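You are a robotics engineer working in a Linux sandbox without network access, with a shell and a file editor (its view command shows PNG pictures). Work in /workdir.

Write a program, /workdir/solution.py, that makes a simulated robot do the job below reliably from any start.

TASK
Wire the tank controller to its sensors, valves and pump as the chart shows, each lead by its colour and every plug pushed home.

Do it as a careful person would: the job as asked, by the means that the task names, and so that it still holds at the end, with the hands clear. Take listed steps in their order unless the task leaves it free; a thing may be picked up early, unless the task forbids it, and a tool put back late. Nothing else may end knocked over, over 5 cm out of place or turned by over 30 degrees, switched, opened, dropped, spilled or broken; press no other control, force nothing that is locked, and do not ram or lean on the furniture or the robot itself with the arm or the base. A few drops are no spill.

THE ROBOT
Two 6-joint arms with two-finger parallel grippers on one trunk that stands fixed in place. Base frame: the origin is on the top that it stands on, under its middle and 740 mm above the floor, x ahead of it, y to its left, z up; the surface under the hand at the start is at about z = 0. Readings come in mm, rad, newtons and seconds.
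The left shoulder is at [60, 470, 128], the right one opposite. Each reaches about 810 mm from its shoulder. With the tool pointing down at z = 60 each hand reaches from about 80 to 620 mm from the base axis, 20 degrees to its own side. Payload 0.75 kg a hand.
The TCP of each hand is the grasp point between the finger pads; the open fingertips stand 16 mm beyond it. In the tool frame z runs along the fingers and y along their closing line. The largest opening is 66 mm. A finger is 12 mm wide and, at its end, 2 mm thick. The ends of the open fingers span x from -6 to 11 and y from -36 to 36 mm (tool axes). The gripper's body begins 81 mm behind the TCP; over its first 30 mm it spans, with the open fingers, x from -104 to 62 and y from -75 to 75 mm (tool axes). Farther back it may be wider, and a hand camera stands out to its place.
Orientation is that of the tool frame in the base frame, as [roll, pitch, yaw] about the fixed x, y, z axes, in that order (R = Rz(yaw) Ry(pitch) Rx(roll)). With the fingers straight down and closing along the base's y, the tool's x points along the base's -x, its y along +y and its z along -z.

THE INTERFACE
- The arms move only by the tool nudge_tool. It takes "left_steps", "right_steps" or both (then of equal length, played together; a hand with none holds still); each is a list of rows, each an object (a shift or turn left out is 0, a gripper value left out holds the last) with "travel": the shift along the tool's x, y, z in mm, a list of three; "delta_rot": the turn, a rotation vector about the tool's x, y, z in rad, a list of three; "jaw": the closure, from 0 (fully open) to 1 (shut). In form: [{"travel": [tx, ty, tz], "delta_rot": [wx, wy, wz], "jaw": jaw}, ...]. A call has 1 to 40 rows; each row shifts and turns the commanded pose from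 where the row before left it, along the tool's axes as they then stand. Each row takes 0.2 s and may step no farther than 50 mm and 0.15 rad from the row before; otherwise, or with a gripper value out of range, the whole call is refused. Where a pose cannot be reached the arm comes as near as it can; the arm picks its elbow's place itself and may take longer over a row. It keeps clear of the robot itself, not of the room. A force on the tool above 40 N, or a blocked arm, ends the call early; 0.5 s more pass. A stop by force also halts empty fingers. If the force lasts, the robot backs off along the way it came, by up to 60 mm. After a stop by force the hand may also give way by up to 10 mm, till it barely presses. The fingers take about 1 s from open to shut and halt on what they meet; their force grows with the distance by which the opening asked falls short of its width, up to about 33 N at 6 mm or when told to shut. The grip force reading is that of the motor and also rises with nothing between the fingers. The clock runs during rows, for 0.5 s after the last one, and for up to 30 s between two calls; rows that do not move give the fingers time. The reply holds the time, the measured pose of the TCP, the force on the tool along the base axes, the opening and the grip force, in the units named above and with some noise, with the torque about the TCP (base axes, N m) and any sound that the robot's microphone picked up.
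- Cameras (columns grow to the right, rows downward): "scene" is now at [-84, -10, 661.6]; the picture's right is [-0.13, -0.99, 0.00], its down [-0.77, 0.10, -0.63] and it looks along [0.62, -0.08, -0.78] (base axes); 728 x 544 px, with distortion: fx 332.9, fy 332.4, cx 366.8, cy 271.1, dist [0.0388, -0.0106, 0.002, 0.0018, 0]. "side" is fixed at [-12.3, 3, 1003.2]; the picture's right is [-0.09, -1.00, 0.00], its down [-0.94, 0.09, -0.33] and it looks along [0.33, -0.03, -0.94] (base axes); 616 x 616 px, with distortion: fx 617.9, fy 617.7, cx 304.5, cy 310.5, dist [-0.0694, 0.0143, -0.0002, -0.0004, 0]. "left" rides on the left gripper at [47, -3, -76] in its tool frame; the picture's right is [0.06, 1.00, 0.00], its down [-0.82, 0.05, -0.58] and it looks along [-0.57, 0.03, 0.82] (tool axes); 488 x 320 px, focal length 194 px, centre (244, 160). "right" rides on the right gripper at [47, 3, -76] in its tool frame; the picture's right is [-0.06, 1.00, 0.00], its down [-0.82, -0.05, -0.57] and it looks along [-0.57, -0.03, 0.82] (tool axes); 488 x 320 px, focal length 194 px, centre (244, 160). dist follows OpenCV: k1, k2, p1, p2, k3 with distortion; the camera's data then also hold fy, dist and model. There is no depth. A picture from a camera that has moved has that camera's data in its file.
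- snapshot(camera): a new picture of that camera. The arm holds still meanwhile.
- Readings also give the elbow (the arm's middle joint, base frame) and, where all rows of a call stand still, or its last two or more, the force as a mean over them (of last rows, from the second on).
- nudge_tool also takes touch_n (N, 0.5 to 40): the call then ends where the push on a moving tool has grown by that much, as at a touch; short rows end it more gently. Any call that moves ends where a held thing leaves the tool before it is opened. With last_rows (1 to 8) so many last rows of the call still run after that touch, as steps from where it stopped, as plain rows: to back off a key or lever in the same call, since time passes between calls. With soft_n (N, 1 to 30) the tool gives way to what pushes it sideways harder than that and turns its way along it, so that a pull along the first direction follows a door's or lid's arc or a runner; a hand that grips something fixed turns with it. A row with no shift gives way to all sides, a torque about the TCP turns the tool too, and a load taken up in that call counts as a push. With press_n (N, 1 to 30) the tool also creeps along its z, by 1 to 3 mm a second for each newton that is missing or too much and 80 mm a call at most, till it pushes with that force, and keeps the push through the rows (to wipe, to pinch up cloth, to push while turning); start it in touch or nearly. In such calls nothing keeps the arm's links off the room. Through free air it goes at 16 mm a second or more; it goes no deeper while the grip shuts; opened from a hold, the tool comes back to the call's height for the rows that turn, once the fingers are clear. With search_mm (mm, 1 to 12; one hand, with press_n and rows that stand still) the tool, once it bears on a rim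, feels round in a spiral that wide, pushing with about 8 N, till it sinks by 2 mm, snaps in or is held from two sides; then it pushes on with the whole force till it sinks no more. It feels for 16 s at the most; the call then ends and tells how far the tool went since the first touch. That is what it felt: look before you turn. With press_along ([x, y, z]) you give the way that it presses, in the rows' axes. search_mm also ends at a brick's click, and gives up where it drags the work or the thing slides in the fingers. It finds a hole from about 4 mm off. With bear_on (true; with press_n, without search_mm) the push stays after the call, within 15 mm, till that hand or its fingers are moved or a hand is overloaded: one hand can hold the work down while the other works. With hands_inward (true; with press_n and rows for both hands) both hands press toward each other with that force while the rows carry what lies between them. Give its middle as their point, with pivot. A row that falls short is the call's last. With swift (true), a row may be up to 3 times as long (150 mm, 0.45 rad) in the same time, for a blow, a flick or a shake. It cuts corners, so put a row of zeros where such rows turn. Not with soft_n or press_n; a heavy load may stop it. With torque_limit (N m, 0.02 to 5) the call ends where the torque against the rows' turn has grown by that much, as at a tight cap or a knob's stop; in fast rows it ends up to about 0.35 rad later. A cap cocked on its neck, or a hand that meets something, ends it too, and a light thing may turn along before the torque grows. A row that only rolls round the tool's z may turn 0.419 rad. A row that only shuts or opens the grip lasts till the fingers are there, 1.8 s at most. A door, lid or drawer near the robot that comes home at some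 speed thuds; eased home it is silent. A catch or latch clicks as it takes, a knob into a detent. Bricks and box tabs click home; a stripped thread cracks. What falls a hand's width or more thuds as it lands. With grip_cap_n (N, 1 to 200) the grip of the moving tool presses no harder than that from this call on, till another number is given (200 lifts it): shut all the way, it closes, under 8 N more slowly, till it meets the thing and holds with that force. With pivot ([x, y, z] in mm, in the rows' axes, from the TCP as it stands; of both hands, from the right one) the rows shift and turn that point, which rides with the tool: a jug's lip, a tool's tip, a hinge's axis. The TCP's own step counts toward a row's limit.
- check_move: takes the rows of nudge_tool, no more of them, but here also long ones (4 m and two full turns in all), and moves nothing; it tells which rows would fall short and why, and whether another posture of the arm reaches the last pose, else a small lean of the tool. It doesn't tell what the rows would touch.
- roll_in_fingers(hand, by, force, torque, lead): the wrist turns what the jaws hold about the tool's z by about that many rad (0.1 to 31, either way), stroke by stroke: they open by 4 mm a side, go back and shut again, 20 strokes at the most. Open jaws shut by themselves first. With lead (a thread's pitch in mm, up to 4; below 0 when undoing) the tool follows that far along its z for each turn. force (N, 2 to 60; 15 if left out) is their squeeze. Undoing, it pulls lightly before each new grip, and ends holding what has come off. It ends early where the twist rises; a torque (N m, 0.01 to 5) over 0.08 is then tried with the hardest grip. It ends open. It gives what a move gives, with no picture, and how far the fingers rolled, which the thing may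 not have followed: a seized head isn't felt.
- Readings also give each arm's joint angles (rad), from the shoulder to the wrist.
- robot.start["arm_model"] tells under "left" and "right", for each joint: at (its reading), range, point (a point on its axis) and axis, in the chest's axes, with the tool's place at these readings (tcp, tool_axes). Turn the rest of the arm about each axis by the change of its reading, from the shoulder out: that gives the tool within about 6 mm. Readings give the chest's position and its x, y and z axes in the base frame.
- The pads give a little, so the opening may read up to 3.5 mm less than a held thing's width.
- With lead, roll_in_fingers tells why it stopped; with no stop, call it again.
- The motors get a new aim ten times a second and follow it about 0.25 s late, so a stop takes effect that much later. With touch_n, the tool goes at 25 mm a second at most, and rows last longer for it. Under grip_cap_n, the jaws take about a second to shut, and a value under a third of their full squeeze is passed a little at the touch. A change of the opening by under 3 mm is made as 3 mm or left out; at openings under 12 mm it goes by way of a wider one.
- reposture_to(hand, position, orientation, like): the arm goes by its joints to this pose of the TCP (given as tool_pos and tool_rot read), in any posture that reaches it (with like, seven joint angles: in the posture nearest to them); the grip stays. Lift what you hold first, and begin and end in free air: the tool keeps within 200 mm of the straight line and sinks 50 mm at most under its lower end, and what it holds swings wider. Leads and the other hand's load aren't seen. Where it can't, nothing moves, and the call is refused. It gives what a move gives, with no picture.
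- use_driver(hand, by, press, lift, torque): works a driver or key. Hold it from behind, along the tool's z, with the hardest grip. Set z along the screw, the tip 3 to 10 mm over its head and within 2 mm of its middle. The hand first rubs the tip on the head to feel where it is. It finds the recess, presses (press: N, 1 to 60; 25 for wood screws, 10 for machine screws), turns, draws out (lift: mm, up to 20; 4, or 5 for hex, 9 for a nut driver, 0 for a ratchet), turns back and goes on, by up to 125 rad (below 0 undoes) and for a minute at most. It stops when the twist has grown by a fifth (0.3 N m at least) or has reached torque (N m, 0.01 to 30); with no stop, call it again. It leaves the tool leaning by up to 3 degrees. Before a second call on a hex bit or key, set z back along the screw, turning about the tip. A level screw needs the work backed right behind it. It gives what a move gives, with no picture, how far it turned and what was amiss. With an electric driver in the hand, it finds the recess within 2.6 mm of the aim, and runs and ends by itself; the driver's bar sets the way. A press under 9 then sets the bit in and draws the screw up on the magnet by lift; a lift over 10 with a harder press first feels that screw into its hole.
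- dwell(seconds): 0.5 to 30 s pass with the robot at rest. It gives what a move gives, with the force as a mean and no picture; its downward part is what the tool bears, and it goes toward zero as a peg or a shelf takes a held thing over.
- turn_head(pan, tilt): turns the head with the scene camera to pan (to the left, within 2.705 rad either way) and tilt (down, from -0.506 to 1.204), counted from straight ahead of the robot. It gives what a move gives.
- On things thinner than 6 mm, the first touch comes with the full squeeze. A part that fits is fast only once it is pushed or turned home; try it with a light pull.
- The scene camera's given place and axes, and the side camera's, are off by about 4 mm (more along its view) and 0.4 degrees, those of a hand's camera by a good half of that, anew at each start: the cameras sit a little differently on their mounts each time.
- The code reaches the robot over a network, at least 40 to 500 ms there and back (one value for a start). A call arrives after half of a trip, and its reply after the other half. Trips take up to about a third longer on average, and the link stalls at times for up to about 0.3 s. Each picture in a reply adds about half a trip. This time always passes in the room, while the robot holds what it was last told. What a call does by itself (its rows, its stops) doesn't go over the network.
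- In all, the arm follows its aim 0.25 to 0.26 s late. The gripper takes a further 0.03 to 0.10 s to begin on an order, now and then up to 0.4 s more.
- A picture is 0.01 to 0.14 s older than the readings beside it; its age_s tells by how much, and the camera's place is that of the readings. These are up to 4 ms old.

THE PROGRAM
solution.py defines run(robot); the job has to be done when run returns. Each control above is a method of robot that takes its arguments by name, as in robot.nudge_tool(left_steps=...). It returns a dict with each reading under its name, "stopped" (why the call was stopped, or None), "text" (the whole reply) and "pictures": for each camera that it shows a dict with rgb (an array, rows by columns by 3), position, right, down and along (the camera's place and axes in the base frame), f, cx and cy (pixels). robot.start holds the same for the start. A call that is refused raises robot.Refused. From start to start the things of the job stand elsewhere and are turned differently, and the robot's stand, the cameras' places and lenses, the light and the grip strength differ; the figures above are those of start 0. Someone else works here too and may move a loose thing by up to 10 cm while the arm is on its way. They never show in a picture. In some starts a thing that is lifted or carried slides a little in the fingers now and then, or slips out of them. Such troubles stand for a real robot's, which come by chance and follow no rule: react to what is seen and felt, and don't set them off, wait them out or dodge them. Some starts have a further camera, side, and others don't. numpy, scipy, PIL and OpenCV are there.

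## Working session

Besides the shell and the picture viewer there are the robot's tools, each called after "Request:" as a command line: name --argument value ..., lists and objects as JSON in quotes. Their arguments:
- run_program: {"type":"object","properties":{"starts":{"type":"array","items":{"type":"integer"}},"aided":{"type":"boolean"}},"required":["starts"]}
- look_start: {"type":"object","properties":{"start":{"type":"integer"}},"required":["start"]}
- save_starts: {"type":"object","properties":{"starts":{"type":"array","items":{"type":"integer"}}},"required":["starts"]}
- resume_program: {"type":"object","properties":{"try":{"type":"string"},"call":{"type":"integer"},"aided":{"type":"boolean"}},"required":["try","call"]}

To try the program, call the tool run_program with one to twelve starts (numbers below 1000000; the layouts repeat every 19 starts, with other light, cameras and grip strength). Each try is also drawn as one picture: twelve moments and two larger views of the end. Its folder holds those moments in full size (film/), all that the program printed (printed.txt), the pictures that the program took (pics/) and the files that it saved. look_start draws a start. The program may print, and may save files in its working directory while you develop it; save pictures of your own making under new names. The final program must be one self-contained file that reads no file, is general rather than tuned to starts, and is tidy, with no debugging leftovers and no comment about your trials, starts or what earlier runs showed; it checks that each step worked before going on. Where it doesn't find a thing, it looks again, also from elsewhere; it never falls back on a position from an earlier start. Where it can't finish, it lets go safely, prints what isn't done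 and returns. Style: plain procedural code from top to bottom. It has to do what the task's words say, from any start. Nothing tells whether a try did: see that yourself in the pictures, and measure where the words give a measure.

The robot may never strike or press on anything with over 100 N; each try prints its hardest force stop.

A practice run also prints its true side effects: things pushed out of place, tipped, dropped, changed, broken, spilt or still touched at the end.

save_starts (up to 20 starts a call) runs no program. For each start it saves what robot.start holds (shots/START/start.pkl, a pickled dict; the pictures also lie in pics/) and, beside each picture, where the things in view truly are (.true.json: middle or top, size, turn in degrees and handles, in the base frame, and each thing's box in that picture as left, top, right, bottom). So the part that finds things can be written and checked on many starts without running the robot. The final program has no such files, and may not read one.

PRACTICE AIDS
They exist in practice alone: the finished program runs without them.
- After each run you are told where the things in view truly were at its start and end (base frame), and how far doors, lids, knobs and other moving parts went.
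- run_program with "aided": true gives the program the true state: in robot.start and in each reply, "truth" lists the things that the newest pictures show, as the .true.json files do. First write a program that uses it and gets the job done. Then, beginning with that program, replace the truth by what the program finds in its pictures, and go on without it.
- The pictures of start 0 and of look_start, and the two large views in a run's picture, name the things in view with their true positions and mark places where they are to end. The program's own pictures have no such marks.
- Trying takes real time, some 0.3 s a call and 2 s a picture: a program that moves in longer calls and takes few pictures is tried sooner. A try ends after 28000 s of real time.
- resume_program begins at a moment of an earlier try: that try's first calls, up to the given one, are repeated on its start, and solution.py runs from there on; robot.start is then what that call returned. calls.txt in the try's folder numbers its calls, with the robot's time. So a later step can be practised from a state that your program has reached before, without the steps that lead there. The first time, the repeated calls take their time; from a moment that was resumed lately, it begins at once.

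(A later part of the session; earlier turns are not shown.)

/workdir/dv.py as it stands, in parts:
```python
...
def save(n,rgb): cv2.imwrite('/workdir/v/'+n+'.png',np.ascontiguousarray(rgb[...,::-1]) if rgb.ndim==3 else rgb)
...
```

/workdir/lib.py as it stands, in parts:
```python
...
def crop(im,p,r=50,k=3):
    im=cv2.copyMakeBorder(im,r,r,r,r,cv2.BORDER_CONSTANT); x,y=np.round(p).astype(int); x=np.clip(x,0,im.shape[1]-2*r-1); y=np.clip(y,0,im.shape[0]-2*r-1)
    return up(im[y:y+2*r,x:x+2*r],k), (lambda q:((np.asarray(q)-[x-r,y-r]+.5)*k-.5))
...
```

Request:
run_program --starts '[59,62,63,64,65,66,67,68,70,71,72,73]'

```text
start 59: the program ran to its end; ended at 754 s after 471 calls; force stops 1, the hardest at 40 N; side effects: none; picture: runs/026_start59/film.png
truly, at the start (base frame, mm): blue lead middle [142.0, -79.0, 3.0]; blue plug middle [125.0, 167.0, 7.0], turned 177.0 degrees; blue plug middle [159.0, -325.0, 7.0], turned 178.0 degrees; yellow lead middle [167.0, 17.0, 3.0]; yellow plug middle [131.0, 261.0, 7.0], turned -178.0 degrees; yellow plug middle [203.0, -227.0, 7.0], turned -178.0 degrees; green lead middle [244.0, -41.0, 3.0]; green plug middle [252.0, 206.0, 7.0], turned 173.0 degrees; green plug middle [237.0, -287.0, 7.0], turned 170.0 degrees; red lead middle [340.0, -67.0, 3.0]; red plug middle [341.0, 180.0, 7.0], turned 166.0 degrees; red plug middle [338.0, -314.0, 7.0], turned 173.0 degrees; white lead middle [294.0, 25.0, 3.0]; white plug middle [266.0, 270.0, 7.0], turned -179.0 degrees; white plug middle [280.0, -219.0, 7.0], turned 149.0 degrees; wiring chart middle [584.0, -30.0, 187.0], turned -90.0 degrees
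truly, at the end (base frame, mm): blue lead middle [244.0, 160.0, 19.0]; blue plug middle [356.0, 300.0, 40.0], turned 88.0 degrees; blue plug middle [356.0, 26.0, 40.0], turned 77.0 degrees; yellow lead middle [239.0, 55.0, 19.0]; yellow plug middle [356.0, 180.0, 40.0], turned 66.0 degrees; yellow plug middle [356.0, -66.0, 40.0], turned 123.0 degrees; green lead middle [312.0, -88.0, 34.0]; green plug middle [356.0, -220.0, 40.0], turned -89.0 degrees; green plug middle [355.0, 71.0, 40.0], turned 92.0 degrees; red lead middle [288.0, -134.0, 24.0]; red plug middle [356.0, -20.0, 40.0], turned -84.0 degrees; red plug middle [355.0, -319.0, 40.0], turned 102.0 degrees; white lead middle [306.0, -215.0, 38.0]; white plug middle [356.0, -112.0, 40.0], turned -1.0 degrees; white plug middle [356.0, -419.0, 40.0], turned 90.0 degrees; tie mounts carton middle [540.0, 633.0, 15.0], turned -86.0 degrees
All leads are wired and pushed home.

start 62: the program ran to its end; ended at 525 s after 371 calls; force stops 0; side effects: none; picture: runs/026_start62/film.png
truly, at the start (base frame, mm): blue lead middle [188.0, -4.0, 3.0]; blue plug middle [154.0, 240.0, 7.0], turned -179.0 degrees; blue plug middle [222.0, -248.0, 7.0], turned -178.0 degrees; yellow lead middle [279.0, -11.0, 3.0]; yellow plug middle [271.0, 236.0, 7.0], turned 175.0 degrees; yellow plug middle [286.0, -257.0, 7.0], turned 175.0 degrees; green lead middle [370.0, 157.0, 3.0]; green plug middle [365.0, 404.0, 7.0], turned 173.0 degrees; green plug middle [349.0, -88.0, 7.0], turned 150.0 degrees; red lead middle [325.0, 5.0, 3.0]; red plug middle [325.0, 252.0, 7.0], turned 168.0 degrees; red plug middle [324.0, -241.0, 7.0], turned 174.0 degrees; white lead middle [393.0, 27.0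, 3.0]; white plug middle [398.0, 274.0, 7.0], turned 167.0 degrees; white plug middle [389.0, -220.0, 7.0], turned 165.0 degrees; wiring chart middle [631.0, 30.0, 187.0], turned -90.0 degrees
truly, at the end (base frame, mm): blue lead middle [294.0, 211.0, 17.0]; blue plug middle [406.0, 350.0, 40.0], turned 4.0 degrees; blue plug middle [405.0, 76.0, 39.0], turned -98.0 degrees; yellow lead middle [299.0, 79.0, 18.0]; yellow plug middle [406.0, 230.0, 40.0], turned -77.0 degrees; yellow plug middle [406.0, -16.0, 40.0], turned 53.0 degrees; green lead middle [298.0, -23.0, 16.0]; green plug middle [406.0, 122.0, 40.0], turned -89.0 degrees; green plug middle [406.0, -170.0, 40.0], turned 99.0 degrees; red lead middle [300.0, -123.0, 17.0]; red plug middle [406.0, 30.0, 40.0], turned -87.0 degrees; red plug middle [406.0, -270.0, 40.0], turned 96.0 degrees; white lead middle [325.0, -184.0, 27.0]; white plug middle [405.0, -62.0, 40.0], turned 89.0 degrees; white plug middle [406.0, -370.0, 40.0], turned 90.0 degrees; rail stops carton middle [590.0, -636.0, 23.0], turned -87.0 degrees
All leads are wired and pushed home.

start 63: the program ran to its end; ended at 543 s after 375 calls; force stops 0; side effects: none; picture: runs/026_start63/film.png
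truly, at the start (base frame, mm): blue lead middle [292.0, 191.0, 6.0]; blue plug middle [246.0, 434.0, 7.0], turned -168.0 degrees; blue plug middle [354.0, -47.0, 7.0], turned 16.0 degrees; yellow lead middle [166.0, 15.0, 3.0]; yellow plug middle [132.0, 260.0, 7.0], turned -178.0 degrees; yellow plug middle [201.0, -229.0, 7.0], turned -178.0 degrees; green lead middle [271.0, 35.0, 7.0]; green plug middle [354.0, 258.0, 9.0], turned 157.0 degrees; green plug middle [251.0, -209.0, 7.0], turned -4.0 degrees; red lead middle [312.0, -53.0, 4.0]; red plug middle [300.0, 192.0, 7.0], turned -172.0 degrees; red plug middle [324.0, -298.0, 7.0], turned -178.0 degrees; white lead middle [323.0, 124.0, 4.0]; white plug middle [322.0, 370.0, 7.0], turned 0.0 degrees; white plug middle [313.0, -123.0, 7.0], turned 178.0 degrees; wiring chart middle [585.0, 20.0, 187.0], turned -90.0 degrees
truly, at the end (base frame, mm): blue lead middle [268.0, 175.0, 20.0]; blue plug middle [356.0, 349.0, 40.0], turned 91.0 degrees; blue plug middle [355.0, 76.0, 39.0], turned 94.0 degrees; yellow lead middle [239.0, 105.0, 18.0]; yellow plug middle [356.0, 230.0, 40.0], turned -92.0 degrees; yellow plug middle [356.0, -16.0, 40.0], turned -90.0 degrees; green lead middle [260.0, -44.0, 20.0]; green plug middle [356.0, 122.0, 40.0], turned 88.0 degrees; green plug middle [356.0, -170.0, 40.0], turned 91.0 degrees; red lead middle [264.0, -97.0, 19.0]; red plug middle [355.0, 30.0, 39.0], turned 93.0 degrees; red plug middle [356.0, -270.0, 40.0], turned 90.0 degrees; white lead middle [253.0, -207.0, 16.0]; white plug middle [355.0, -62.0, 39.0], turned -4.0 degrees; white plug middle [355.0, -371.0, 40.0], turned -95.0 degrees; rail stops carton middle [540.0, -636.0, 23.0], turned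 -87.0 degrees
All leads are wired and pushed home.

start 64: the program ran to its end; ended at 636 s after 343 calls; force stops 0; side effects: none; picture: runs/026_start64/film.png
truly, at the start (base frame, mm): blue lead middle [195.0, -66.0, 3.0]; blue plug middle [230.0, 178.0, 7.0], turned 165.0 degrees; blue plug middle [161.0, -311.0, 7.0], turned 166.0 degrees; yellow lead middle [259.0, -154.0, 3.0]; yellow plug middle [278.0, 92.0, 7.0], turned 169.0 degrees; yellow plug middle [241.0, -400.0, 7.0], turned 169.0 degrees; green lead middle [297.0, -54.0, 3.0]; green plug middle [296.0, 193.0, 7.0], turned 175.0 degrees; green plug middle [297.0, -301.0, 7.0], turned 172.0 degrees; red lead middle [342.0, -212.0, 3.0]; red plug middle [335.0, 35.0, 7.0], turned 170.0 degrees; red plug middle [350.0, -458.0, 7.0], turned 176.0 degrees; white lead middle [371.0, 25.0, 3.0]; white plug middle [385.0, 271.0, 7.0], turned 172.0 degrees; white plug middle [358.0, -221.0, 7.0], turned 169.0 degrees; wiring chart middle [634.0, -44.0, 187.0], turned -90.0 degrees
truly, at the end (base frame, mm): blue lead middle [294.0, 111.0, 18.0]; blue plug middle [406.0, 250.0, 40.0], turned 85.0 degrees; blue plug middle [405.0, -24.0, 39.0], turned -96.0 degrees; yellow lead middle [290.0, 4.0, 17.0]; yellow plug middle [406.0, 130.0, 40.0], turned 76.0 degrees; yellow plug middle [406.0, -116.0, 40.0], turned -89.0 degrees; green lead middle [298.0, -127.0, 18.0]; green plug middle [406.0, 22.0, 40.0], turned 87.0 degrees; green plug middle [405.0, -270.0, 40.0], turned 54.0 degrees; red lead middle [301.0, -225.0, 17.0]; red plug middle [406.0, -70.0, 40.0], turned -90.0 degrees; red plug middle [405.0, -370.0, 40.0], turned 86.0 degrees; white lead middle [301.0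, -316.0, 19.0]; white plug middle [406.0, -162.0, 40.0], turned -88.0 degrees; white plug middle [405.0, -470.0, 40.0], turned -71.0 degrees; tie mounts carton middle [590.0, 583.0, 15.0], turned -86.0 degrees
All leads are wired and pushed home.

start 65: the program ran to its end; ended at 495 s after 340 calls; force stops 0; side effects: none; picture: runs/026_start65/film.png
truly, at the start (base frame, mm): blue lead middle [140.0, -34.0, 3.0]; blue plug middle [176.0, 210.0, 7.0], turned 165.0 degrees; blue plug middle [104.0, -278.0, 7.0], turned 165.0 degrees; yellow lead middle [274.0, -245.0, 4.0]; yellow plug middle [197.0, -14.0, 7.0], turned -4.0 degrees; yellow plug middle [324.0, -482.0, 7.0], turned 26.0 degrees; green lead middle [230.0, -23.0, 3.0]; green plug middle [225.0, 223.0, 7.0], turned 178.0 degrees; green plug middle [238.0, -269.0, 7.0], turned -178.0 degrees; red lead middle [272.0, -132.0, 3.0]; red plug middle [272.0, 113.0, 7.0], turned -1.0 degrees; red plug middle [260.0, -377.0, 7.0], turned -174.0 degrees; white lead middle [335.0, -13.0, 3.0]; white plug middle [345.0, 234.0, 7.0], turned 172.0 degrees; white plug middle [326.0, -260.0, 7.0], turned 170.0 degrees; wiring chart middle [583.0, -83.0, 187.0], turned -89.0 degrees
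truly, at the end (base frame, mm): blue lead middle [244.0, 110.0, 18.0]; blue plug middle [356.0, 250.0, 40.0], turned -88.0 degrees; blue plug middle [356.0, -24.0, 40.0], turned -89.0 degrees; yellow lead middle [254.0, -24.0, 17.0]; yellow plug middle [355.0, 130.0, 40.0], turned -88.0 degrees; yellow plug middle [355.0, -117.0, 40.0], turned -91.0 degrees; green lead middle [248.0, -129.0, 18.0]; green plug middle [356.0, 22.0, 40.0], turned -91.0 degrees; green plug middle [356.0, -270.0, 40.0], turned 130.0 degrees; red lead middle [250.0, -225.0, 15.0]; red plug middle [356.0, -70.0, 40.0], turned -84.0 degrees; red plug middle [356.0, -370.0, 40.0], turned 117.0 degrees; white lead middle [266.0, -290.0, 22.0]; white plug middle [356.0, -162.0, 40.0], turned -89.0 degrees; white plug middle [355.0, -470.0, 39.0], turned 129.0 degrees; tie mounts carton middle [540.0, 583.0, 15.0], turned -86.0 degrees
All leads are wired and pushed home.

start 66: the program ran to its end; ended at 633 s after 417 calls; force stops 1, the hardest at 40 N; side effects: none; picture: runs/026_start66/film.png
truly, at the start (base frame, mm): blue lead middle [144.0, 32.0, 3.0]; blue plug middle [145.0, 279.0, 7.0], turned 173.0 degrees; blue plug middle [143.0, -215.0, 7.0], turned 173.0 degrees; yellow lead middle [217.0, -52.0, 5.0]; yellow plug middle [286.0, 179.0, 8.0], turned 146.0 degrees; yellow plug middle [201.0, -297.0, 8.0], turned -5.0 degrees; green lead middle [231.0, 191.0, 4.0]; green plug middle [238.0, 437.0, 8.0], turned 2.0 degrees; green plug middle [218.0, -54.0, 8.0], turned 177.0 degrees; red lead middle [224.0, 89.0, 4.0]; red plug middle [216.0, 335.0, 8.0], turned 178.0 degrees; red plug middle [248.0, -155.0, 8.0], turned 7.0 degrees; white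 lead middle [313.0, 147.0, 3.0]; white plug middle [316.0, 394.0, 7.0], turned 174.0 degrees; white plug middle [309.0, -99.0, 7.0], turned 171.0 degrees; wiring chart middle [585.0, 70.0, 187.0], turned -90.0 degrees
truly, at the end (base frame, mm): blue lead middle [245.0, 259.0, 18.0]; blue plug middle [356.0, 400.0, 40.0], turned -121.0 degrees; blue plug middle [356.0, 126.0, 40.0], turned 59.0 degrees; yellow lead middle [278.0, 109.0, 17.0]; yellow plug middle [356.0, 280.0, 40.0], turned 86.0 degrees; yellow plug middle [356.0, 33.0, 40.0], turned 93.0 degrees; green lead middle [271.0, 55.0, 17.0]; green plug middle [356.0, 172.0, 39.0], turned -8.0 degrees; green plug middle [356.0, -120.0, 40.0], turned 90.0 degrees; red lead middle [261.0, -54.0, 16.0]; red plug middle [356.0, 80.0, 40.0], turned 90.0 degrees; red plug middle [356.0, -220.0, 40.0], turned 87.0 degrees; white lead middle [256.0, -145.0, 18.0]; white plug middle [355.0, -12.0, 39.0], turned -74.0 degrees; white plug middle [356.0, -320.0, 40.0], turned 90.0 degrees; rail stops carton middle [540.0, -586.0, 23.0], turned -87.0 degrees
All leads are wired and pushed home.

start 67: the program ran to its end; ended at 656 s after 442 calls; force stops 0; side effects: none; picture: runs/026_start67/film.png
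truly, at the start (base frame, mm): blue lead middle [246.0, 302.0, 3.0]; blue plug middle [215.0, 547.0, 7.0], turned 179.0 degrees; blue plug middle [249.0, 56.0, 7.0], turned 162.0 degrees; yellow lead middle [151.0, 39.0, 3.0]; yellow plug middle [168.0, 285.0, 7.0], turned 170.0 degrees; yellow plug middle [134.0, -208.0, 7.0], turned 170.0 degrees; green lead middle [293.0, 216.0, 3.0]; green plug middle [295.0, 462.0, 7.0], turned 172.0 degrees; green plug middle [290.0, -31.0, 7.0], turned 169.0 degrees; red lead middle [224.0, 70.0, 3.0]; red plug middle [221.0, 317.0, 7.0], turned 166.0 degrees; red plug middle [227.0, -176.0, 7.0], turned 175.0 degrees; white lead middle [272.0, 86.0, 3.0]; white plug middle [261.0, 333.0, 7.0], turned 178.0 degrees; white plug middle [283.0, -160.0, 7.0], turned 173.0 degrees; rail stops carton middle [490.0, -536.0, 23.0], turned -87.0 degrees
truly, at the end (base frame, mm): blue lead middle [199.0, 310.0, 19.0]; blue plug middle [305.0, 450.0, 40.0], turned -91.0 degrees; blue plug middle [306.0, 176.0, 40.0], turned -90.0 degrees; yellow lead middle [189.0, 203.0, 18.0]; yellow plug middle [306.0, 330.0, 40.0], turned -90.0 degrees; yellow plug middle [306.0, 84.0, 40.0], turned -91.0 degrees; green lead middle [198.0, 71.0, 18.0]; green plug middle [306.0, 222.0, 40.0], turned 76.0 degrees; green plug middle [306.0, -70.0, 40.0], turned 91.0 degrees; red lead middle [201.0, -27.0, 17.0]; red plug middle [306.0, 130.0, 40.0], turned -90.0 degrees; red plug middle [305.0, -170.0, 40.0], turned 81.0 degrees; white lead middle [201.0, -119.0, 17.0]; white plug middle [306.0, 38.0, 40.0], turned -86.0 degrees; white plug middle [306.0, -270.0, 40.0], turned 92.0 degrees; rail stops carton middle [490.0, -536.0, 23.0], turned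 -87.0 degrees
All leads are wired and pushed home.

start 68: the program ran to its end; ended at 528 s after 363 calls; force stops 0; side effects: none; picture: runs/026_start68/film.png
truly, at the start (base frame, mm): blue lead middle [151.0, -14.0, 3.0]; blue plug middle [135.0, 233.0, 7.0], turned 177.0 degrees; blue plug middle [167.0, -260.0, 7.0], turned 177.0 degrees; yellow lead middle [211.0, -148.0, 3.0]; yellow plug middle [211.0, 99.0, 7.0], turned 174.0 degrees; yellow plug middle [212.0, -395.0, 7.0], turned 174.0 degrees; green lead middle [255.0, 97.0, 3.0]; green plug middle [257.0, 344.0, 7.0], turned 165.0 degrees; green plug middle [250.0, -150.0, 7.0], turned 158.0 degrees; red lead middle [309.0, -92.0, 3.0]; red plug middle [350.0, 144.0, 7.0], turned 174.0 degrees; red plug middle [293.0, -325.0, 7.0], turned -167.0 degrees; white lead middle [336.0, 3.0, 28.0]; white plug middle [469.0, 63.0, 85.0], turned 59.0 degrees; white plug middle [327.0, -214.0, 7.0], turned 3.0 degrees; wiring chart middle [584.0, -30.0, 187.0], turned -90.0 degrees
truly, at the end (base frame, mm): blue lead middle [244.0, 160.0, 19.0]; blue plug middle [356.0, 300.0, 40.0], turned -104.0 degrees; blue plug middle [356.0, 26.0, 40.0], turned -88.0 degrees; yellow lead middle [240.0, 54.0, 17.0]; yellow plug middle [356.0, 180.0, 40.0], turned -82.0 degrees; yellow plug middle [356.0, -66.0, 40.0], turned -88.0 degrees; green lead middle [248.0, -78.0, 18.0]; green plug middle [356.0, 72.0, 40.0], turned -91.0 degrees; green plug middle [355.0, -220.0, 40.0], turned -70.0 degrees; red lead middle [251.0, -172.0, 16.0]; red plug middle [356.0, -20.0, 40.0], turned 42.0 degrees; red plug middle [356.0, -320.0, 40.0], turned 95.0 degrees; white lead middle [252.0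, -269.0, 19.0]; white plug middle [356.0, -112.0, 39.0], turned -60.0 degrees; white plug middle [356.0, -420.0, 40.0], turned 91.0 degrees; tie mounts carton middle [540.0, 633.0, 15.0], turned -86.0 degrees
All leads are wired and pushed home.

start 70: the program ran to its end; ended at 652 s after 449 calls; force stops 0; side effects: none; picture: runs/026_start70/film.png
truly, at the start (base frame, mm): blue lead middle [226.0, 139.0, 3.0]; blue plug middle [227.0, 385.0, 7.0], turned 172.0 degrees; blue plug middle [220.0, -106.0, 7.0], turned -176.0 degrees; yellow lead middle [233.0, -62.0, 4.0]; yellow plug middle [192.0, 182.0, 7.0], turned -10.0 degrees; yellow plug middle [270.0, -306.0, 7.0], turned -179.0 degrees; green lead middle [288.0, 45.0, 4.0]; green plug middle [278.0, 291.0, 7.0], turned 1.0 degrees; green plug middle [292.0, -202.0, 7.0], turned -178.0 degrees; red lead middle [277.0, 48.0, 4.0]; red plug middle [330.0, 286.0, 7.0], turned 173.0 degrees; red plug middle [217.0, -190.0, 7.0], turned -146.0 degrees; white lead middle [382.0, 116.0, 3.0]; white plug middle [385.0, 363.0, 7.0], turned 174.0 degrees; white plug middle [378.0, -131.0, 7.0], turned 171.0 degrees; wiring chart middle [635.0, 20.0, 187.0], turned -90.0 degrees
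truly, at the end (base frame, mm): blue lead middle [294.0, 210.0, 18.0]; blue plug middle [406.0, 350.0, 40.0], turned -87.0 degrees; blue plug middle [406.0, 76.0, 40.0], turned -90.0 degrees; yellow lead middle [290.0, 100.0, 18.0]; yellow plug middle [406.0, 230.0, 40.0], turned -82.0 degrees; yellow plug middle [406.0, -16.0, 40.0], turned -98.0 degrees; green lead middle [374.0, -40.0, 26.0]; green plug middle [406.0, -170.0, 40.0], turned 88.0 degrees; green plug middle [406.0, 122.0, 40.0], turned 91.0 degrees; red lead middle [299.0, -118.0, 16.0]; red plug middle [406.0, 30.0, 40.0], turned 80.0 degrees; red plug middle [405.0, -269.0, 40.0], turned 89.0 degrees; white lead middle [342.0, -177.0, 21.0]; white plug middle [405.0, -62.0, 39.0], turned -72.0 degrees; white plug middle [406.0, -370.0, 40.0], turned -119.0 degrees; rail stops carton middle [590.0, -636.0, 23.0], turned -87.0 degrees
All leads are wired and pushed home.

start 71: the program ran to its end; ended at 513 s after 346 calls; force stops 0; side effects: none; picture: runs/026_start71/film.png
truly, at the start (base frame, mm): blue lead middle [236.0, 143.0, 4.0]; blue plug middle [262.0, 386.0, 7.0], turned 173.0 degrees; blue plug middle [216.0, -100.0, 7.0], turned 160.0 degrees; yellow lead middle [222.0, 43.0, 3.0]; yellow plug middle [204.0, 289.0, 7.0], turned 171.0 degrees; yellow plug middle [253.0, -202.0, 7.0], turned -174.0 degrees; green lead middle [307.0, 45.0, 3.0]; green plug middle [311.0, 292.0, 7.0], turned 174.0 degrees; green plug middle [304.0, -201.0, 7.0], turned 171.0 degrees; red lead middle [326.0, -26.0, 3.0]; red plug middle [335.0, 221.0, 7.0], turned 166.0 degrees; red plug middle [318.0, -273.0, 7.0], turned 172.0 degrees; white lead middle [374.0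, -39.0, 3.0]; white plug middle [389.0, 208.0, 7.0], turned 171.0 degrees; white plug middle [358.0, -285.0, 7.0], turned 168.0 degrees; wiring chart middle [635.0, 20.0, 187.0], turned -90.0 degrees
truly, at the end (base frame, mm): blue lead middle [294.0, 209.0, 18.0]; blue plug middle [406.0, 350.0, 40.0], turned 87.0 degrees; blue plug middle [406.0, 76.0, 40.0], turned -166.0 degrees; yellow lead middle [289.0, 99.0, 18.0]; yellow plug middle [406.0, 230.0, 40.0], turned 87.0 degrees; yellow plug middle [406.0, -16.0, 40.0], turned -152.0 degrees; green lead middle [298.0, -25.0, 16.0]; green plug middle [406.0, 122.0, 40.0], turned -89.0 degrees; green plug middle [406.0, -170.0, 40.0], turned 113.0 degrees; red lead middle [300.0, -122.0, 17.0]; red plug middle [406.0, 30.0, 40.0], turned -89.0 degrees; red plug middle [406.0, -270.0, 40.0], turned 160.0 degrees; white lead middle [302.0, -219.0, 18.0]; white plug middle [406.0, -62.0, 40.0], turned -85.0 degrees; white plug middle [406.0, -370.0, 40.0], turned -159.0 degrees; rail stops carton middle [590.0, -636.0, 23.0], turned -87.0 degrees
All leads are wired and pushed home.

start 72: the program ran to its end; ended at 519 s after 350 calls; force stops 0; side effects: none; picture: runs/026_start72/film.png
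truly, at the start (base frame, mm): blue lead middle [206.0, 58.0, 3.0]; blue plug middle [172.0, 303.0, 7.0], turned 174.0 degrees; blue plug middle [240.0, -186.0, 8.0], turned -83.0 degrees; yellow lead middle [240.0, -52.0, 3.0]; yellow plug middle [271.0, 193.0, 7.0], turned 170.0 degrees; yellow plug middle [209.0, -297.0, 7.0], turned 168.0 degrees; green lead middle [328.0, 179.0, 3.0]; green plug middle [373.0, 422.0, 7.0], turned 163.0 degrees; green plug middle [284.0, -64.0, 7.0], turned 163.0 degrees; red lead middle [316.0, -45.0, 3.0]; red plug middle [319.0, 202.0, 8.0], turned -92.0 degrees; red plug middle [313.0, -292.0, 7.0], turned 16.0 degrees; white lead middle [375.0, 41.0, 3.0]; white plug middle [388.0, 287.0, 7.0], turned 172.0 degrees; white plug middle [362.0, -206.0, 7.0], turned 169.0 degrees; wiring chart middle [635.0, 20.0, 187.0], turned -90.0 degrees
truly, at the end (base frame, mm): blue lead middle [295.0, 210.0, 19.0]; blue plug middle [406.0, 350.0, 40.0], turned -90.0 degrees; blue plug middle [406.0, 76.0, 40.0], turned -89.0 degrees; yellow lead middle [302.0, 113.0, 18.0]; yellow plug middle [406.0, 230.0, 40.0], turned -78.0 degrees; yellow plug middle [406.0, -16.0, 40.0], turned -92.0 degrees; green lead middle [296.0, -22.0, 17.0]; green plug middle [406.0, 122.0, 40.0], turned -85.0 degrees; green plug middle [405.0, -169.0, 40.0], turned -106.0 degrees; red lead middle [301.0, -119.0, 16.0]; red plug middle [405.0, 30.0, 40.0], turned -92.0 degrees; red plug middle [406.0, -270.0, 40.0], turned 103.0 degrees; white lead middle [301.0, -219.0, 16.0]; white plug middle [405.0, -62.0, 39.0], turned -83.0 degrees; white plug middle [405.0, -370.0, 39.0], turned -158.0 degrees; rail stops carton middle [590.0, -636.0, 23.0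], turned -87.0 degrees
All leads are wired and pushed home.

start 73: the program ran to its end; ended at 538 s after 385 calls; force stops 0; side effects: none; picture: runs/026_start73/film.png
truly, at the start (base frame, mm): blue lead middle [148.0, 28.0, 3.0]; blue plug middle [153.0, 275.0, 7.0], turned 172.0 degrees; blue plug middle [142.0, -219.0, 7.0], turned 172.0 degrees; yellow lead middle [236.0, -32.0, 4.0]; yellow plug middle [331.0, 190.0, 7.0], turned -36.0 degrees; yellow plug middle [218.0, -272.0, 7.0], turned -175.0 degrees; green lead middle [209.0, 88.0, 3.0]; green plug middle [233.0, 334.0, 7.0], turned 173.0 degrees; green plug middle [185.0, -157.0, 7.0], turned 169.0 degrees; red lead middle [274.0, -3.0, 3.0]; red plug middle [271.0, 244.0, 7.0], turned 158.0 degrees; red plug middle [285.0, -250.0, 7.0], turned 169.0 degrees; white lead middle [293.0, 99.0, 3.0]; white plug middle [285.0, 346.0, 7.0], turned 172.0 degrees; white plug middle [297.0, -148.0, 7.0], turned 165.0 degrees; wiring chart middle [582.0, 61.0, 187.0], turned -91.0 degrees
truly, at the end (base frame, mm): blue lead middle [245.0, 259.0, 18.0]; blue plug middle [356.0, 400.0, 40.0], turned 87.0 degrees; blue plug middle [356.0, 126.0, 40.0], turned 91.0 degrees; yellow lead middle [269.0, 109.0, 21.0]; yellow plug middle [356.0, 279.0, 40.0], turned -87.0 degrees; yellow plug middle [356.0, 34.0, 40.0], turned -91.0 degrees; green lead middle [248.0, 22.0, 18.0]; green plug middle [356.0, 172.0, 40.0], turned -89.0 degrees; green plug middle [355.0, -120.0, 40.0], turned -46.0 degrees; red lead middle [252.0, -75.0, 16.0]; red plug middle [356.0, 80.0, 40.0], turned -33.0 degrees; red plug middle [356.0, -220.0, 40.0], turned 95.0 degrees; white lead middle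 [251.0, -159.0, 14.0]; white plug middle [350.0, -12.0, 38.0], turned -76.0 degrees; white plug middle [355.0, -320.0, 39.0], turned 164.0 degrees; rail stops carton middle [540.0, -586.0, 23.0], turned -87.0 degrees
Not done: the white lead is not home in port 5
```

```bash
cd /workdir && cmp solution.py final_026.py && ls runs/026_start73 runs/026_start73/pics | head -40; ls runs/026_start73/pics | wc -l; cat runs/026_start73/printed.txt; head -5 runs/026_start73/calls.txt | cut -c1-300; tail -60 runs/026_start73/calls.txt | cut -c1-160
```

```text
runs/026_start73:
calls.txt
film
film.png
pics
printed.txt
solution.py

runs/026_start73/pics:
000_left.json
000_left.png
000_right.json
000_right.png
000_scene.json
000_scene.png
000_side.json
000_side.png
005_scene.json
005_scene.png
008_left.json
008_left.png
010_left.json
010_left.png
013_left.json
013_left.png
015_left.json
015_left.png
017_left.json
017_left.png
020_left.json
020_left.png
022_left.json
022_left.png
028_right.json
028_right.png
030_right.json
030_right.png
033_right.json
033_right.png
035_right.json
190
Not done: the white lead is not home in port 5
1 1.4 s reposture_to
2 4.2 s reposture_to
3 5.3 s turn_head
4 5.4 s snapshot
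5 10.6 s nudge_tool
326 457.3 s nudge_tool
327 457.4 s snapshot
328 459.0 s nudge_tool
329 460.2 s nudge_tool
330 461.4 s nudge_tool
331 462.6 s nudge_tool
332 464.6 s nudge_tool
333 466.6 s nudge_tool
334 467.4 s nudge_tool
335 468.7 s nudge_tool
336 469.9 s nudge_tool
337 473.9 s nudge_tool
338 474.8 s reposture_to
339 480.0 s nudge_tool
340 480.1 s snapshot
341 482.0 s nudge_tool
342 482.1 s snapshot
343 483.9 s nudge_tool
344 484.0 s snapshot
345 485.8 s nudge_tool
346 485.9 s snapshot
347 488.1 s nudge_tool
348 488.2 s snapshot
349 490.4 s nudge_tool
350 490.6 s snapshot
351 493.4 s nudge_tool
352 494.2 s reposture_to
353 499.4 s nudge_tool
354 499.5 s snapshot
355 500.9 s nudge_tool
356 502.4 s nudge_tool
357 503.6 s nudge_tool
358 504.8 s nudge_tool
359 506.8 s nudge_tool
360 508.3 s nudge_tool
361 509.1 s nudge_tool
362 510.3 s nudge_tool
363 511.6 s nudge_tool
364 513.0 s nudge_tool
365 513.1 s snapshot
366 514.5 s nudge_tool
367 515.3 s nudge_tool
368 516.1 s nudge_tool
369 517.6 s nudge_tool
370 518.8 s nudge_tool
371 520.0 s nudge_tool
372 522.2 s nudge_tool
373 523.0 s nudge_tool
374 524.0 s nudge_tool
375 525.2 s nudge_tool
376 526.6 s nudge_tool
377 526.8 s snapshot
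378 529.0 s nudge_tool
379 529.1 s snapshot
380 531.3 s nudge_tool
381 531.4 s snapshot
382 533.6 s nudge_tool
383 533.7 s snapshot
384 537.0 s nudge_tool
385 537.9 s reposture_to
```

View /workdir/runs/026_start73/film.png

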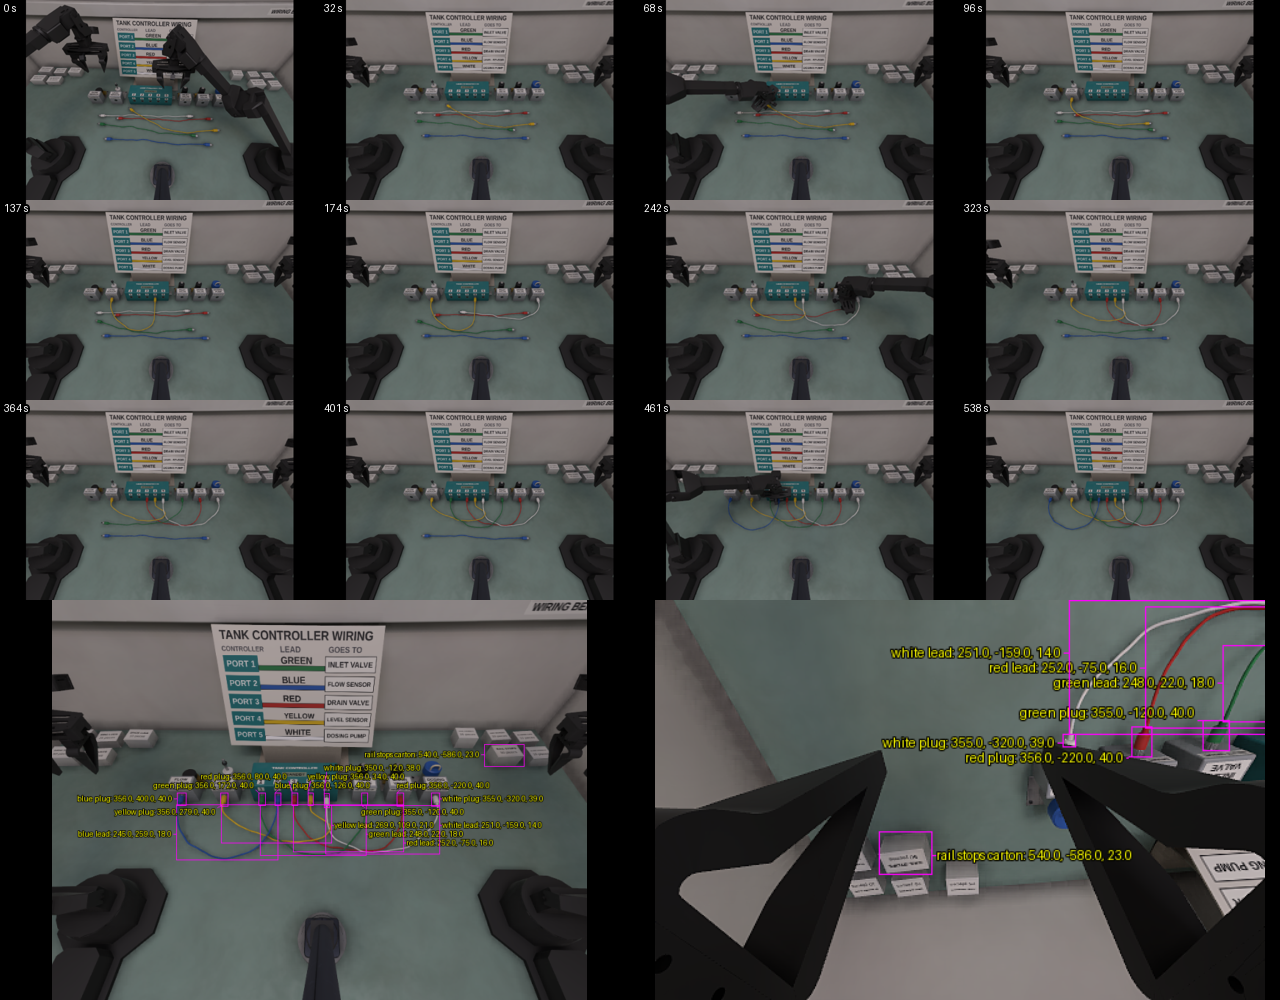

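```bash
cd /workdir && ls runs/026_start73/pics/*.png | sed 's/.*\///; s/.png//' | tr '\n' ' '; echo; awk '$2>170 && $2<235' runs/026_start73/calls.txt | tr '\n' ';' | sed 's/ s nudge_tool//g'
```

```text
000_left 000_right 000_scene 000_side 005_scene 008_left 010_left 013_left 015_left 017_left 020_left 022_left 028_right 030_right 033_right 035_right 037_right 040_right 042_right 044_right 048_scene 049_scene 050_scene 052_left 055_left 062_left 066_left 082_scene 085_left 087_left 097_left 101_left 115_scene 116_scene 118_right 120_right 126_right 128_right 130_right 134_right 148_scene 150_right 152_right 159_right 161_right 165_right 194_scene 195_scene 197_right 199_right 204_right 208_right 221_scene 223_left 225_left 230_left 238_scene 240_left 242_left 247_left 251_left 265_scene 266_scene 268_right 270_right 275_right 279_right 297_scene 299_left 301_left 306_left 309_left 323_scene 324_scene 326_left 328_left 333_left 336_left 353_scene 355_left 357_left 362_left 365_left 379_left 381_left 383_left 386_left 388_left 390_left 394_right 406_right 418_right 420_right 422_right 424_right 
121 170.1;122 173.2;123 174.1 s reposture_to;124 174.2 s snapshot;125 179.5;126 179.6 s snapshot;127 181.4;128 181.5 s snapshot;129 182.9;130 183.9;131 185.3;132 186.6;133 187.6;134 187.7 s snapshot;135 189.2;136 189.3 s snapshot;137 193.6;138 195.0;139 195.2 s snapshot;140 196.5;141 197.7;142 198.5;143 199.3;144 200.2;145 201.0;146 202.3;147 203.5;148 205.6;149 207.0;150 208.6;151 210.0;152 210.8;153 212.2;154 213.0;155 214.3;156 216.3;157 217.8;158 219.3;159 220.8;160 221.6;161 222.8;162 224.0;163 228.9;164 229.8 s reposture_to;165 229.9 s snapshot;166 230.3 s snapshot;
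```

```bash
cd /workdir && python3 - <<'E'
from PIL import Image, ImageDraw
d='runs/026_start73/pics/'
names=['159_right','165_right','394_right','406_right','418_right','390_left']
W=Image.new('RGB',(1500,1000))
for k,n in enumerate(names):
    im=Image.open(d+n+'.png').crop((164,50,324,210)).resize((500,500),Image.BICUBIC)
    ImageDraw.Draw(im).text((5,5),n,fill=(255,255,0))
    W.paste(im,(k%3*500,k//3*500))
W.save('v/a.png')
E
```

```text
(no output)
```

View /workdir/v/a.png

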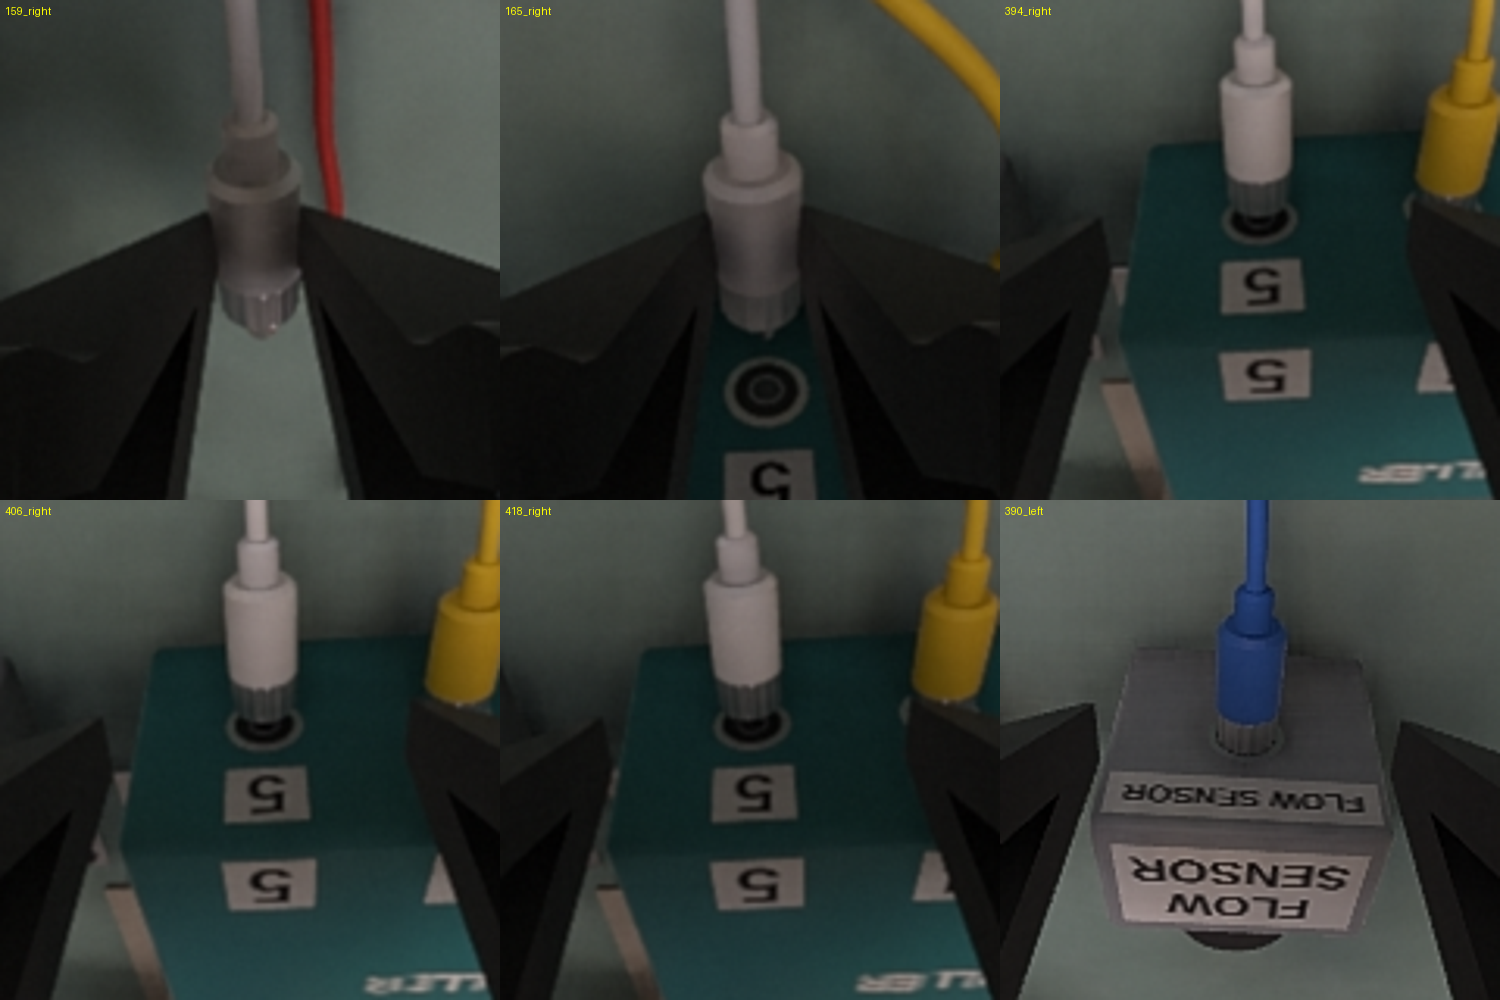

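```bash
cd /workdir && cp -r src src_026 && python3 build.py 270 && sed -n 44,100p src/g_insert.py
```

```text
1812 lines
def pin_depth(arm, place):
    return (pin_end(held_plug(arm)) - place)[0]


def press(job, arm, start, end, forces):
    """Push along x with these forces in turn, while the joints go from start to end.

    The joints are soft, so each is commanded ahead by its share of the load over its stiffness.
    """
    give = forward(arm, start)[2][:3].T @ (turn(Z * arm.fit[BENCH][2]) @ X) / STIFFNESS
    lead = lead_of(arm, start, arm.way)
    send(job, arm, [start + min(force / 20, 1) * (end - start) + lead + force * give for force in forces])


def pulse(force):
    return [0.6 * force, 0.8 * force, force, force, force, 0.6 * force, 8]


def push_home(job, arm, place, roll):
    """Push lightly; if the pin goes in, push ever harder until the plug snaps, and once more to seat it fully.

    Tells whether the pin went in.
    """
    def rep(tag):  #DBG
        log('   ', tag, pin_end(held_plug(arm)) - place, 'F', arm.force, 'w', arm.opening, 'SNAP' * arm.snapped)  #DBG
    start, end = arm.joints, trace(arm, [pin_pose(arm.holding, place, roll, HOME_DEPTH)])
    if end is None:
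        raise Trouble("the " + arm.name + " arm cannot push the plug home")
    rep('entry')  #DBG
    press(job, arm, start, end[0], [4, 8, 10])
    rep('10N')  #DBG
    entered = arm.snapped or pin_depth(arm, place) > 1.4
    for force, depth in ((18, 0.2), (24, 1.4), (29, 2.4), (34, 2.4)):
        if not arm.snapped and not depth < pin_depth(arm, place) < HOME_DEPTH + 2:
            break
        press(job, arm, start, end[0], pulse(force))
        rep('push %d' % force)  #DBG
        if arm.snapped:
            press(job, arm, start, end[0], pulse(max(force, 23)))
            rep('push %d' % force)  #DBG
            break
    send(job, arm, [arm.joints + lead_of(arm, arm.joints, 0 * arm.way)])
    return entered


def holds_fast(job, arm, place, roll):
    """Whether a plug that went in without a snap stays under a light pull; if so, it is pushed once more."""
    depth = pin_depth(arm, place)
    move(job, arm, pin_pose(arm.holding, place, roll, depth - 10), step=4, free=False)
    log('  tug', round(depth, 1), round(pin_depth(arm, place), 1))  #DBG
    if pin_depth(arm, place) < depth - 5:
        return False
    move(job, arm, pin_pose(arm.holding, place, roll, depth), step=4, free=False)
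    push_home(job, arm, place, roll)
    return True
```

Request:
run_program --starts '[73]'

```text
start 73: the program ran to its end; ended at 271 s after 194 calls; force stops 0; side effects: none; picture: runs/027_start73/film.png
truly, at the start (base frame, mm): blue lead middle [148.0, 28.0, 3.0]; blue plug middle [153.0, 275.0, 7.0], turned 172.0 degrees; blue plug middle [142.0, -219.0, 7.0], turned 172.0 degrees; yellow lead middle [236.0, -32.0, 4.0]; yellow plug middle [331.0, 190.0, 7.0], turned -36.0 degrees; yellow plug middle [218.0, -272.0, 7.0], turned -175.0 degrees; green lead middle [209.0, 88.0, 3.0]; green plug middle [233.0, 334.0, 7.0], turned 173.0 degrees; green plug middle [185.0, -157.0, 7.0], turned 169.0 degrees; red lead middle [274.0, -3.0, 3.0]; red plug middle [271.0, 244.0, 7.0], turned 158.0 degrees; red plug middle [285.0, -250.0, 7.0], turned 169.0 degrees; white lead middle [293.0, 99.0, 3.0]; white plug middle [285.0, 346.0, 7.0], turned 172.0 degrees; white plug middle [297.0, -148.0, 7.0], turned 165.0 degrees; wiring chart middle [582.0, 61.0, 187.0], turned -91.0 degrees
truly, at the end (base frame, mm): blue lead middle [148.0, 28.0, 3.0]; blue plug middle [153.0, 275.0, 7.0], turned 172.0 degrees; blue plug middle [142.0, -219.0, 7.0], turned 172.0 degrees; yellow lead middle [273.0, 110.0, 22.0]; yellow plug middle [356.0, 280.0, 40.0], turned -89.0 degrees; yellow plug middle [356.0, 34.0, 40.0], turned -89.0 degrees; green lead middle [185.0, 93.0, 3.0]; green plug middle [232.0, 333.0, 8.0], turned -17.0 degrees; green plug middle [186.0, -153.0, 8.0], turned -179.0 degrees; red lead middle [261.0, -41.0, 10.0]; red plug middle [268.0, 200.0, 8.0], turned -7.0 degrees; red plug middle [356.0, -220.0, 40.0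], turned 91.0 degrees; white lead middle [253.0, -162.0, 15.0]; white plug middle [356.0, -12.0, 40.0], turned -88.0 degrees; white plug middle [355.0, -320.0, 39.0], turned 173.0 degrees; wiring chart middle [582.0, 61.0, 187.0], turned -91.0 degrees
solution.py:1309: RuntimeWarning: invalid value encountered in divide
  ways = (targets - end) * [1, 1, 0] / spans[:, None]
solution.py:345: RuntimeWarning: invalid value encountered in cast
  columns = np.clip(pixels[..., 0].round().astype(int), 0, image.shape[1] - 1)
solution.py:346: RuntimeWarning: invalid value encountered in cast
  return image[np.clip(pixels[..., 1].round().astype(int), 0, image.shape[0] - 1), columns]
EXCEPTION ^^^^^^^^^^^^^^
  File "solution.py", line 779, in send
    reply = job.robot.nudge_tool(**{arm.name + "_steps": rows[first:first + 40]})
  File "solution.py", line 1802, in call
    if ST['t']>CAP: raise TimeoutError('dev cap')
                    ^^^^^^^^^^^^^^^^^^^^^^^^^^^^^
TimeoutError: dev cap
```

```bash
cd /workdir && cp final_026.py solution.py; grep -v 'settle\|view' runs/027_start73/log.txt | cut -c1-170 | awk '$1>60 && $1<250' | grep -v 'grasp\|seen\|down\|beside' | head -90
```

```text
  62.5 chart [1 2 0 3 4] [2 0 3 1 4] 
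  62.5 connect yellow 6 [(array([-153., -348.,    7.]), -84, np.float64(0.88)), (array([-43., 106.,   7.]), 54, np.float64(0.84))]
  76.5   holding 13.7 [ 2.2 -0.  15.2] 15.0
  76.5   in hand [ 0.9 -0.6 15. ] lean 15.4 yaw -0.5 score 0.71 0.90 tip [-25.3  -0.8  22.2]
  81.5   in hand [ 0.9 -0.5 14.9] lean 15.4 yaw -0.2 score 0.81 0.93 tip [-25.3  -0.6  22.2]
  81.5   socket [-0.6  0.2  0.2] 38 1.0
  85.4     entry [ 0.4  0.2 -0.1] F [-4.7  2.   3.4] w 13.7 
  86.6     10N [4.2 0.2 0.1] F [-16.3   5.2   2.7] w 13.7 
  88.6    TEXT ['heard: snap']
  88.6     push 18 [9.  0.3 0.1] F [-4.6 -1.5 -3.7] w 13.7 SNAP
  90.7     push 18 [9.  0.1 0. ] F [-6.   0.2  0.2] w 13.7 SNAP
  98.2 connect yellow 3 [(array([-151., -217.,    7.]), -87, np.float64(0.87))]
 112.3   holding 13.7 [ 4.2 -0.  11.6] 15.2
 112.3   in hand [ 4.7 -0.5 13.8] lean 14.4 yaw 0.2 score 0.66 0.78 tip [-21.7  -0.4  20.6]
 118.5   in hand [ 4.8 -0.5 13.6] lean 14.9 yaw -0.2 score 0.80 0.97 tip [-21.5  -0.6  20.6]
 118.5   socket [ 1.  -0.1 -0.2] 45 1.0
 122.5     entry [-0.6  0.1  0.3] F [-5.1  9.   0.5] w 13.7 
 123.8     10N [2.6 0.6 0.6] F [-12.4   6.4   0.3] w 13.7 
 125.8    TEXT ['heard: snap']
 125.8     push 18 [8.4 0.4 0.2] F [-3.  -6.   2.1] w 13.7 SNAP
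 127.4 STOPPED stopped in row 6 (left hand): the arm was blocked; the commanded pose is now the measured one
 127.4     push 18 [ 8.5  0.1 -0. ] F [ 0.2  0.9 -1.4] w 13.7 SNAP
 136.4 connect white 9 [(array([ -72., -224.,    7.]), -87, np.float64(0.95)), (array([-84., 262.,   7.]), 90, np.float64(0.9))]
 149.7   holding 13.7 [ 2.2 -0.   7.3] 15.1
 149.7   in hand [1.4 0.9 8.1] lean 15.2 yaw -0.2 score 0.41 0.69 tip [-24.8   0.8  15.3]
 149.7   in hand [1.2 1.  8.4] lean 14.8 yaw -0.2 score 0.42 0.71 tip [-25.1   0.9  15.4]
 159.1   in hand [1.9 1.  7.9] lean 13.0 yaw -0.4 score 0.75 0.88 tip [-24.6   0.8  14. ]
 159.1   socket [-0.3  0.5  0. ] 32 1.0
 166.4     entry [-0.3 -0.2 -0.1] F [-8.6 -3.9  3.5] w 13.7 
 167.6     10N [ 2.4 -0.3 -0.2] F [-17.2  -2.9   3.9] w 13.7 
 169.6     push 18 [ 3.5 -0.7 -0.8] F [-7.   0.8  1.8] w 13.7 
 171.6    TEXT ['heard: snap']
 171.6     push 24 [ 7.8 -0.5 -0.1] F [-3.2  2.  -3.1] w 13.7 SNAP
 173.6     push 24 [ 7.8 -0.5 -0.1] F [-3.   1.6  0.7] w 13.7 SNAP
 181.0 connect white 4 [(array([-82.,  18.,   7.]), 84, np.float64(0.89))]
 194.0   holding 13.7 [ 2.8  0.  11.4] 14.9
 194.0   in hand [ 2.4  1.  13.2] lean 13.8 yaw -0.2 score 0.43 0.71 tip [-24.    0.9  19.7]
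 201.3   in hand [ 2.9  1.  12.5] lean 14.5 yaw -0.0 score 0.82 0.94 tip [-23.5   1.   19.3]
 201.3   socket [-0.1  0.6 -0.1] 43 1.0
 206.3     entry [-1.9  0.1  0.7] F [-5.5 -9.9  1.6] w 13.7 
 207.5     10N [ 1.7 -0.5  0.6] F [-14.   -7.1   3.1] w 13.7 
 209.5     push 18 [ 3.1 -0.3  0.6] F [-9.8 -1.7  3. ] w 13.7 
 211.0    TEXT ['heard: snap']
 211.0 STOPPED stopped in row 5 (right hand): the arm was blocked; the commanded pose is now the measured one
 211.0     push 24 [ 8.2 -0.3  0.6] F [-0.2 -1.7 -2.3] w 13.7 SNAP
 212.8 STOPPED stopped in row 6 (right hand): the arm was blocked; the commanded pose is now the measured one
 212.8     push 24 [ 8.2 -0.3  0.5] F [-1.7 -1.7 -2.3] w 13.7 SNAP
 221.9 connect red 8 [(array([ -87., -325.,    7.]), -90, np.float64(0.88)), (array([-100.,  160.,    7.]), 84, np.float64(0.75))]
 235.9   holding 13.7 [ 2.2 -0.   9.4] 15.1
 235.9   in hand [1.4 0.9 9.5] lean 14.3 yaw -0.3 score 0.62 0.91 tip [-25.    0.7  16.3]
 242.4   in hand [1.5 1.  9.2] lean 14.1 yaw -0.4 score 0.75 0.91 tip [-24.9   0.8  15.8]
 242.4   socket [-0.2  0.5  0.1] 37 1.0
 246.5     entry [ 0.2 -0.2 -0.7] F [-3.9 -3.1  1.3] w 13.7 
 247.7     10N [ 4.1 -0.6 -0.6] F [-12.1  -3.1   2.8] w 13.7 
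 249.7    TEXT ['heard: snap']
 249.7     push 18 [ 8.9 -0.5 -0.3] F [-3.4  0.5 -3.3] w 13.7 SNAP
```

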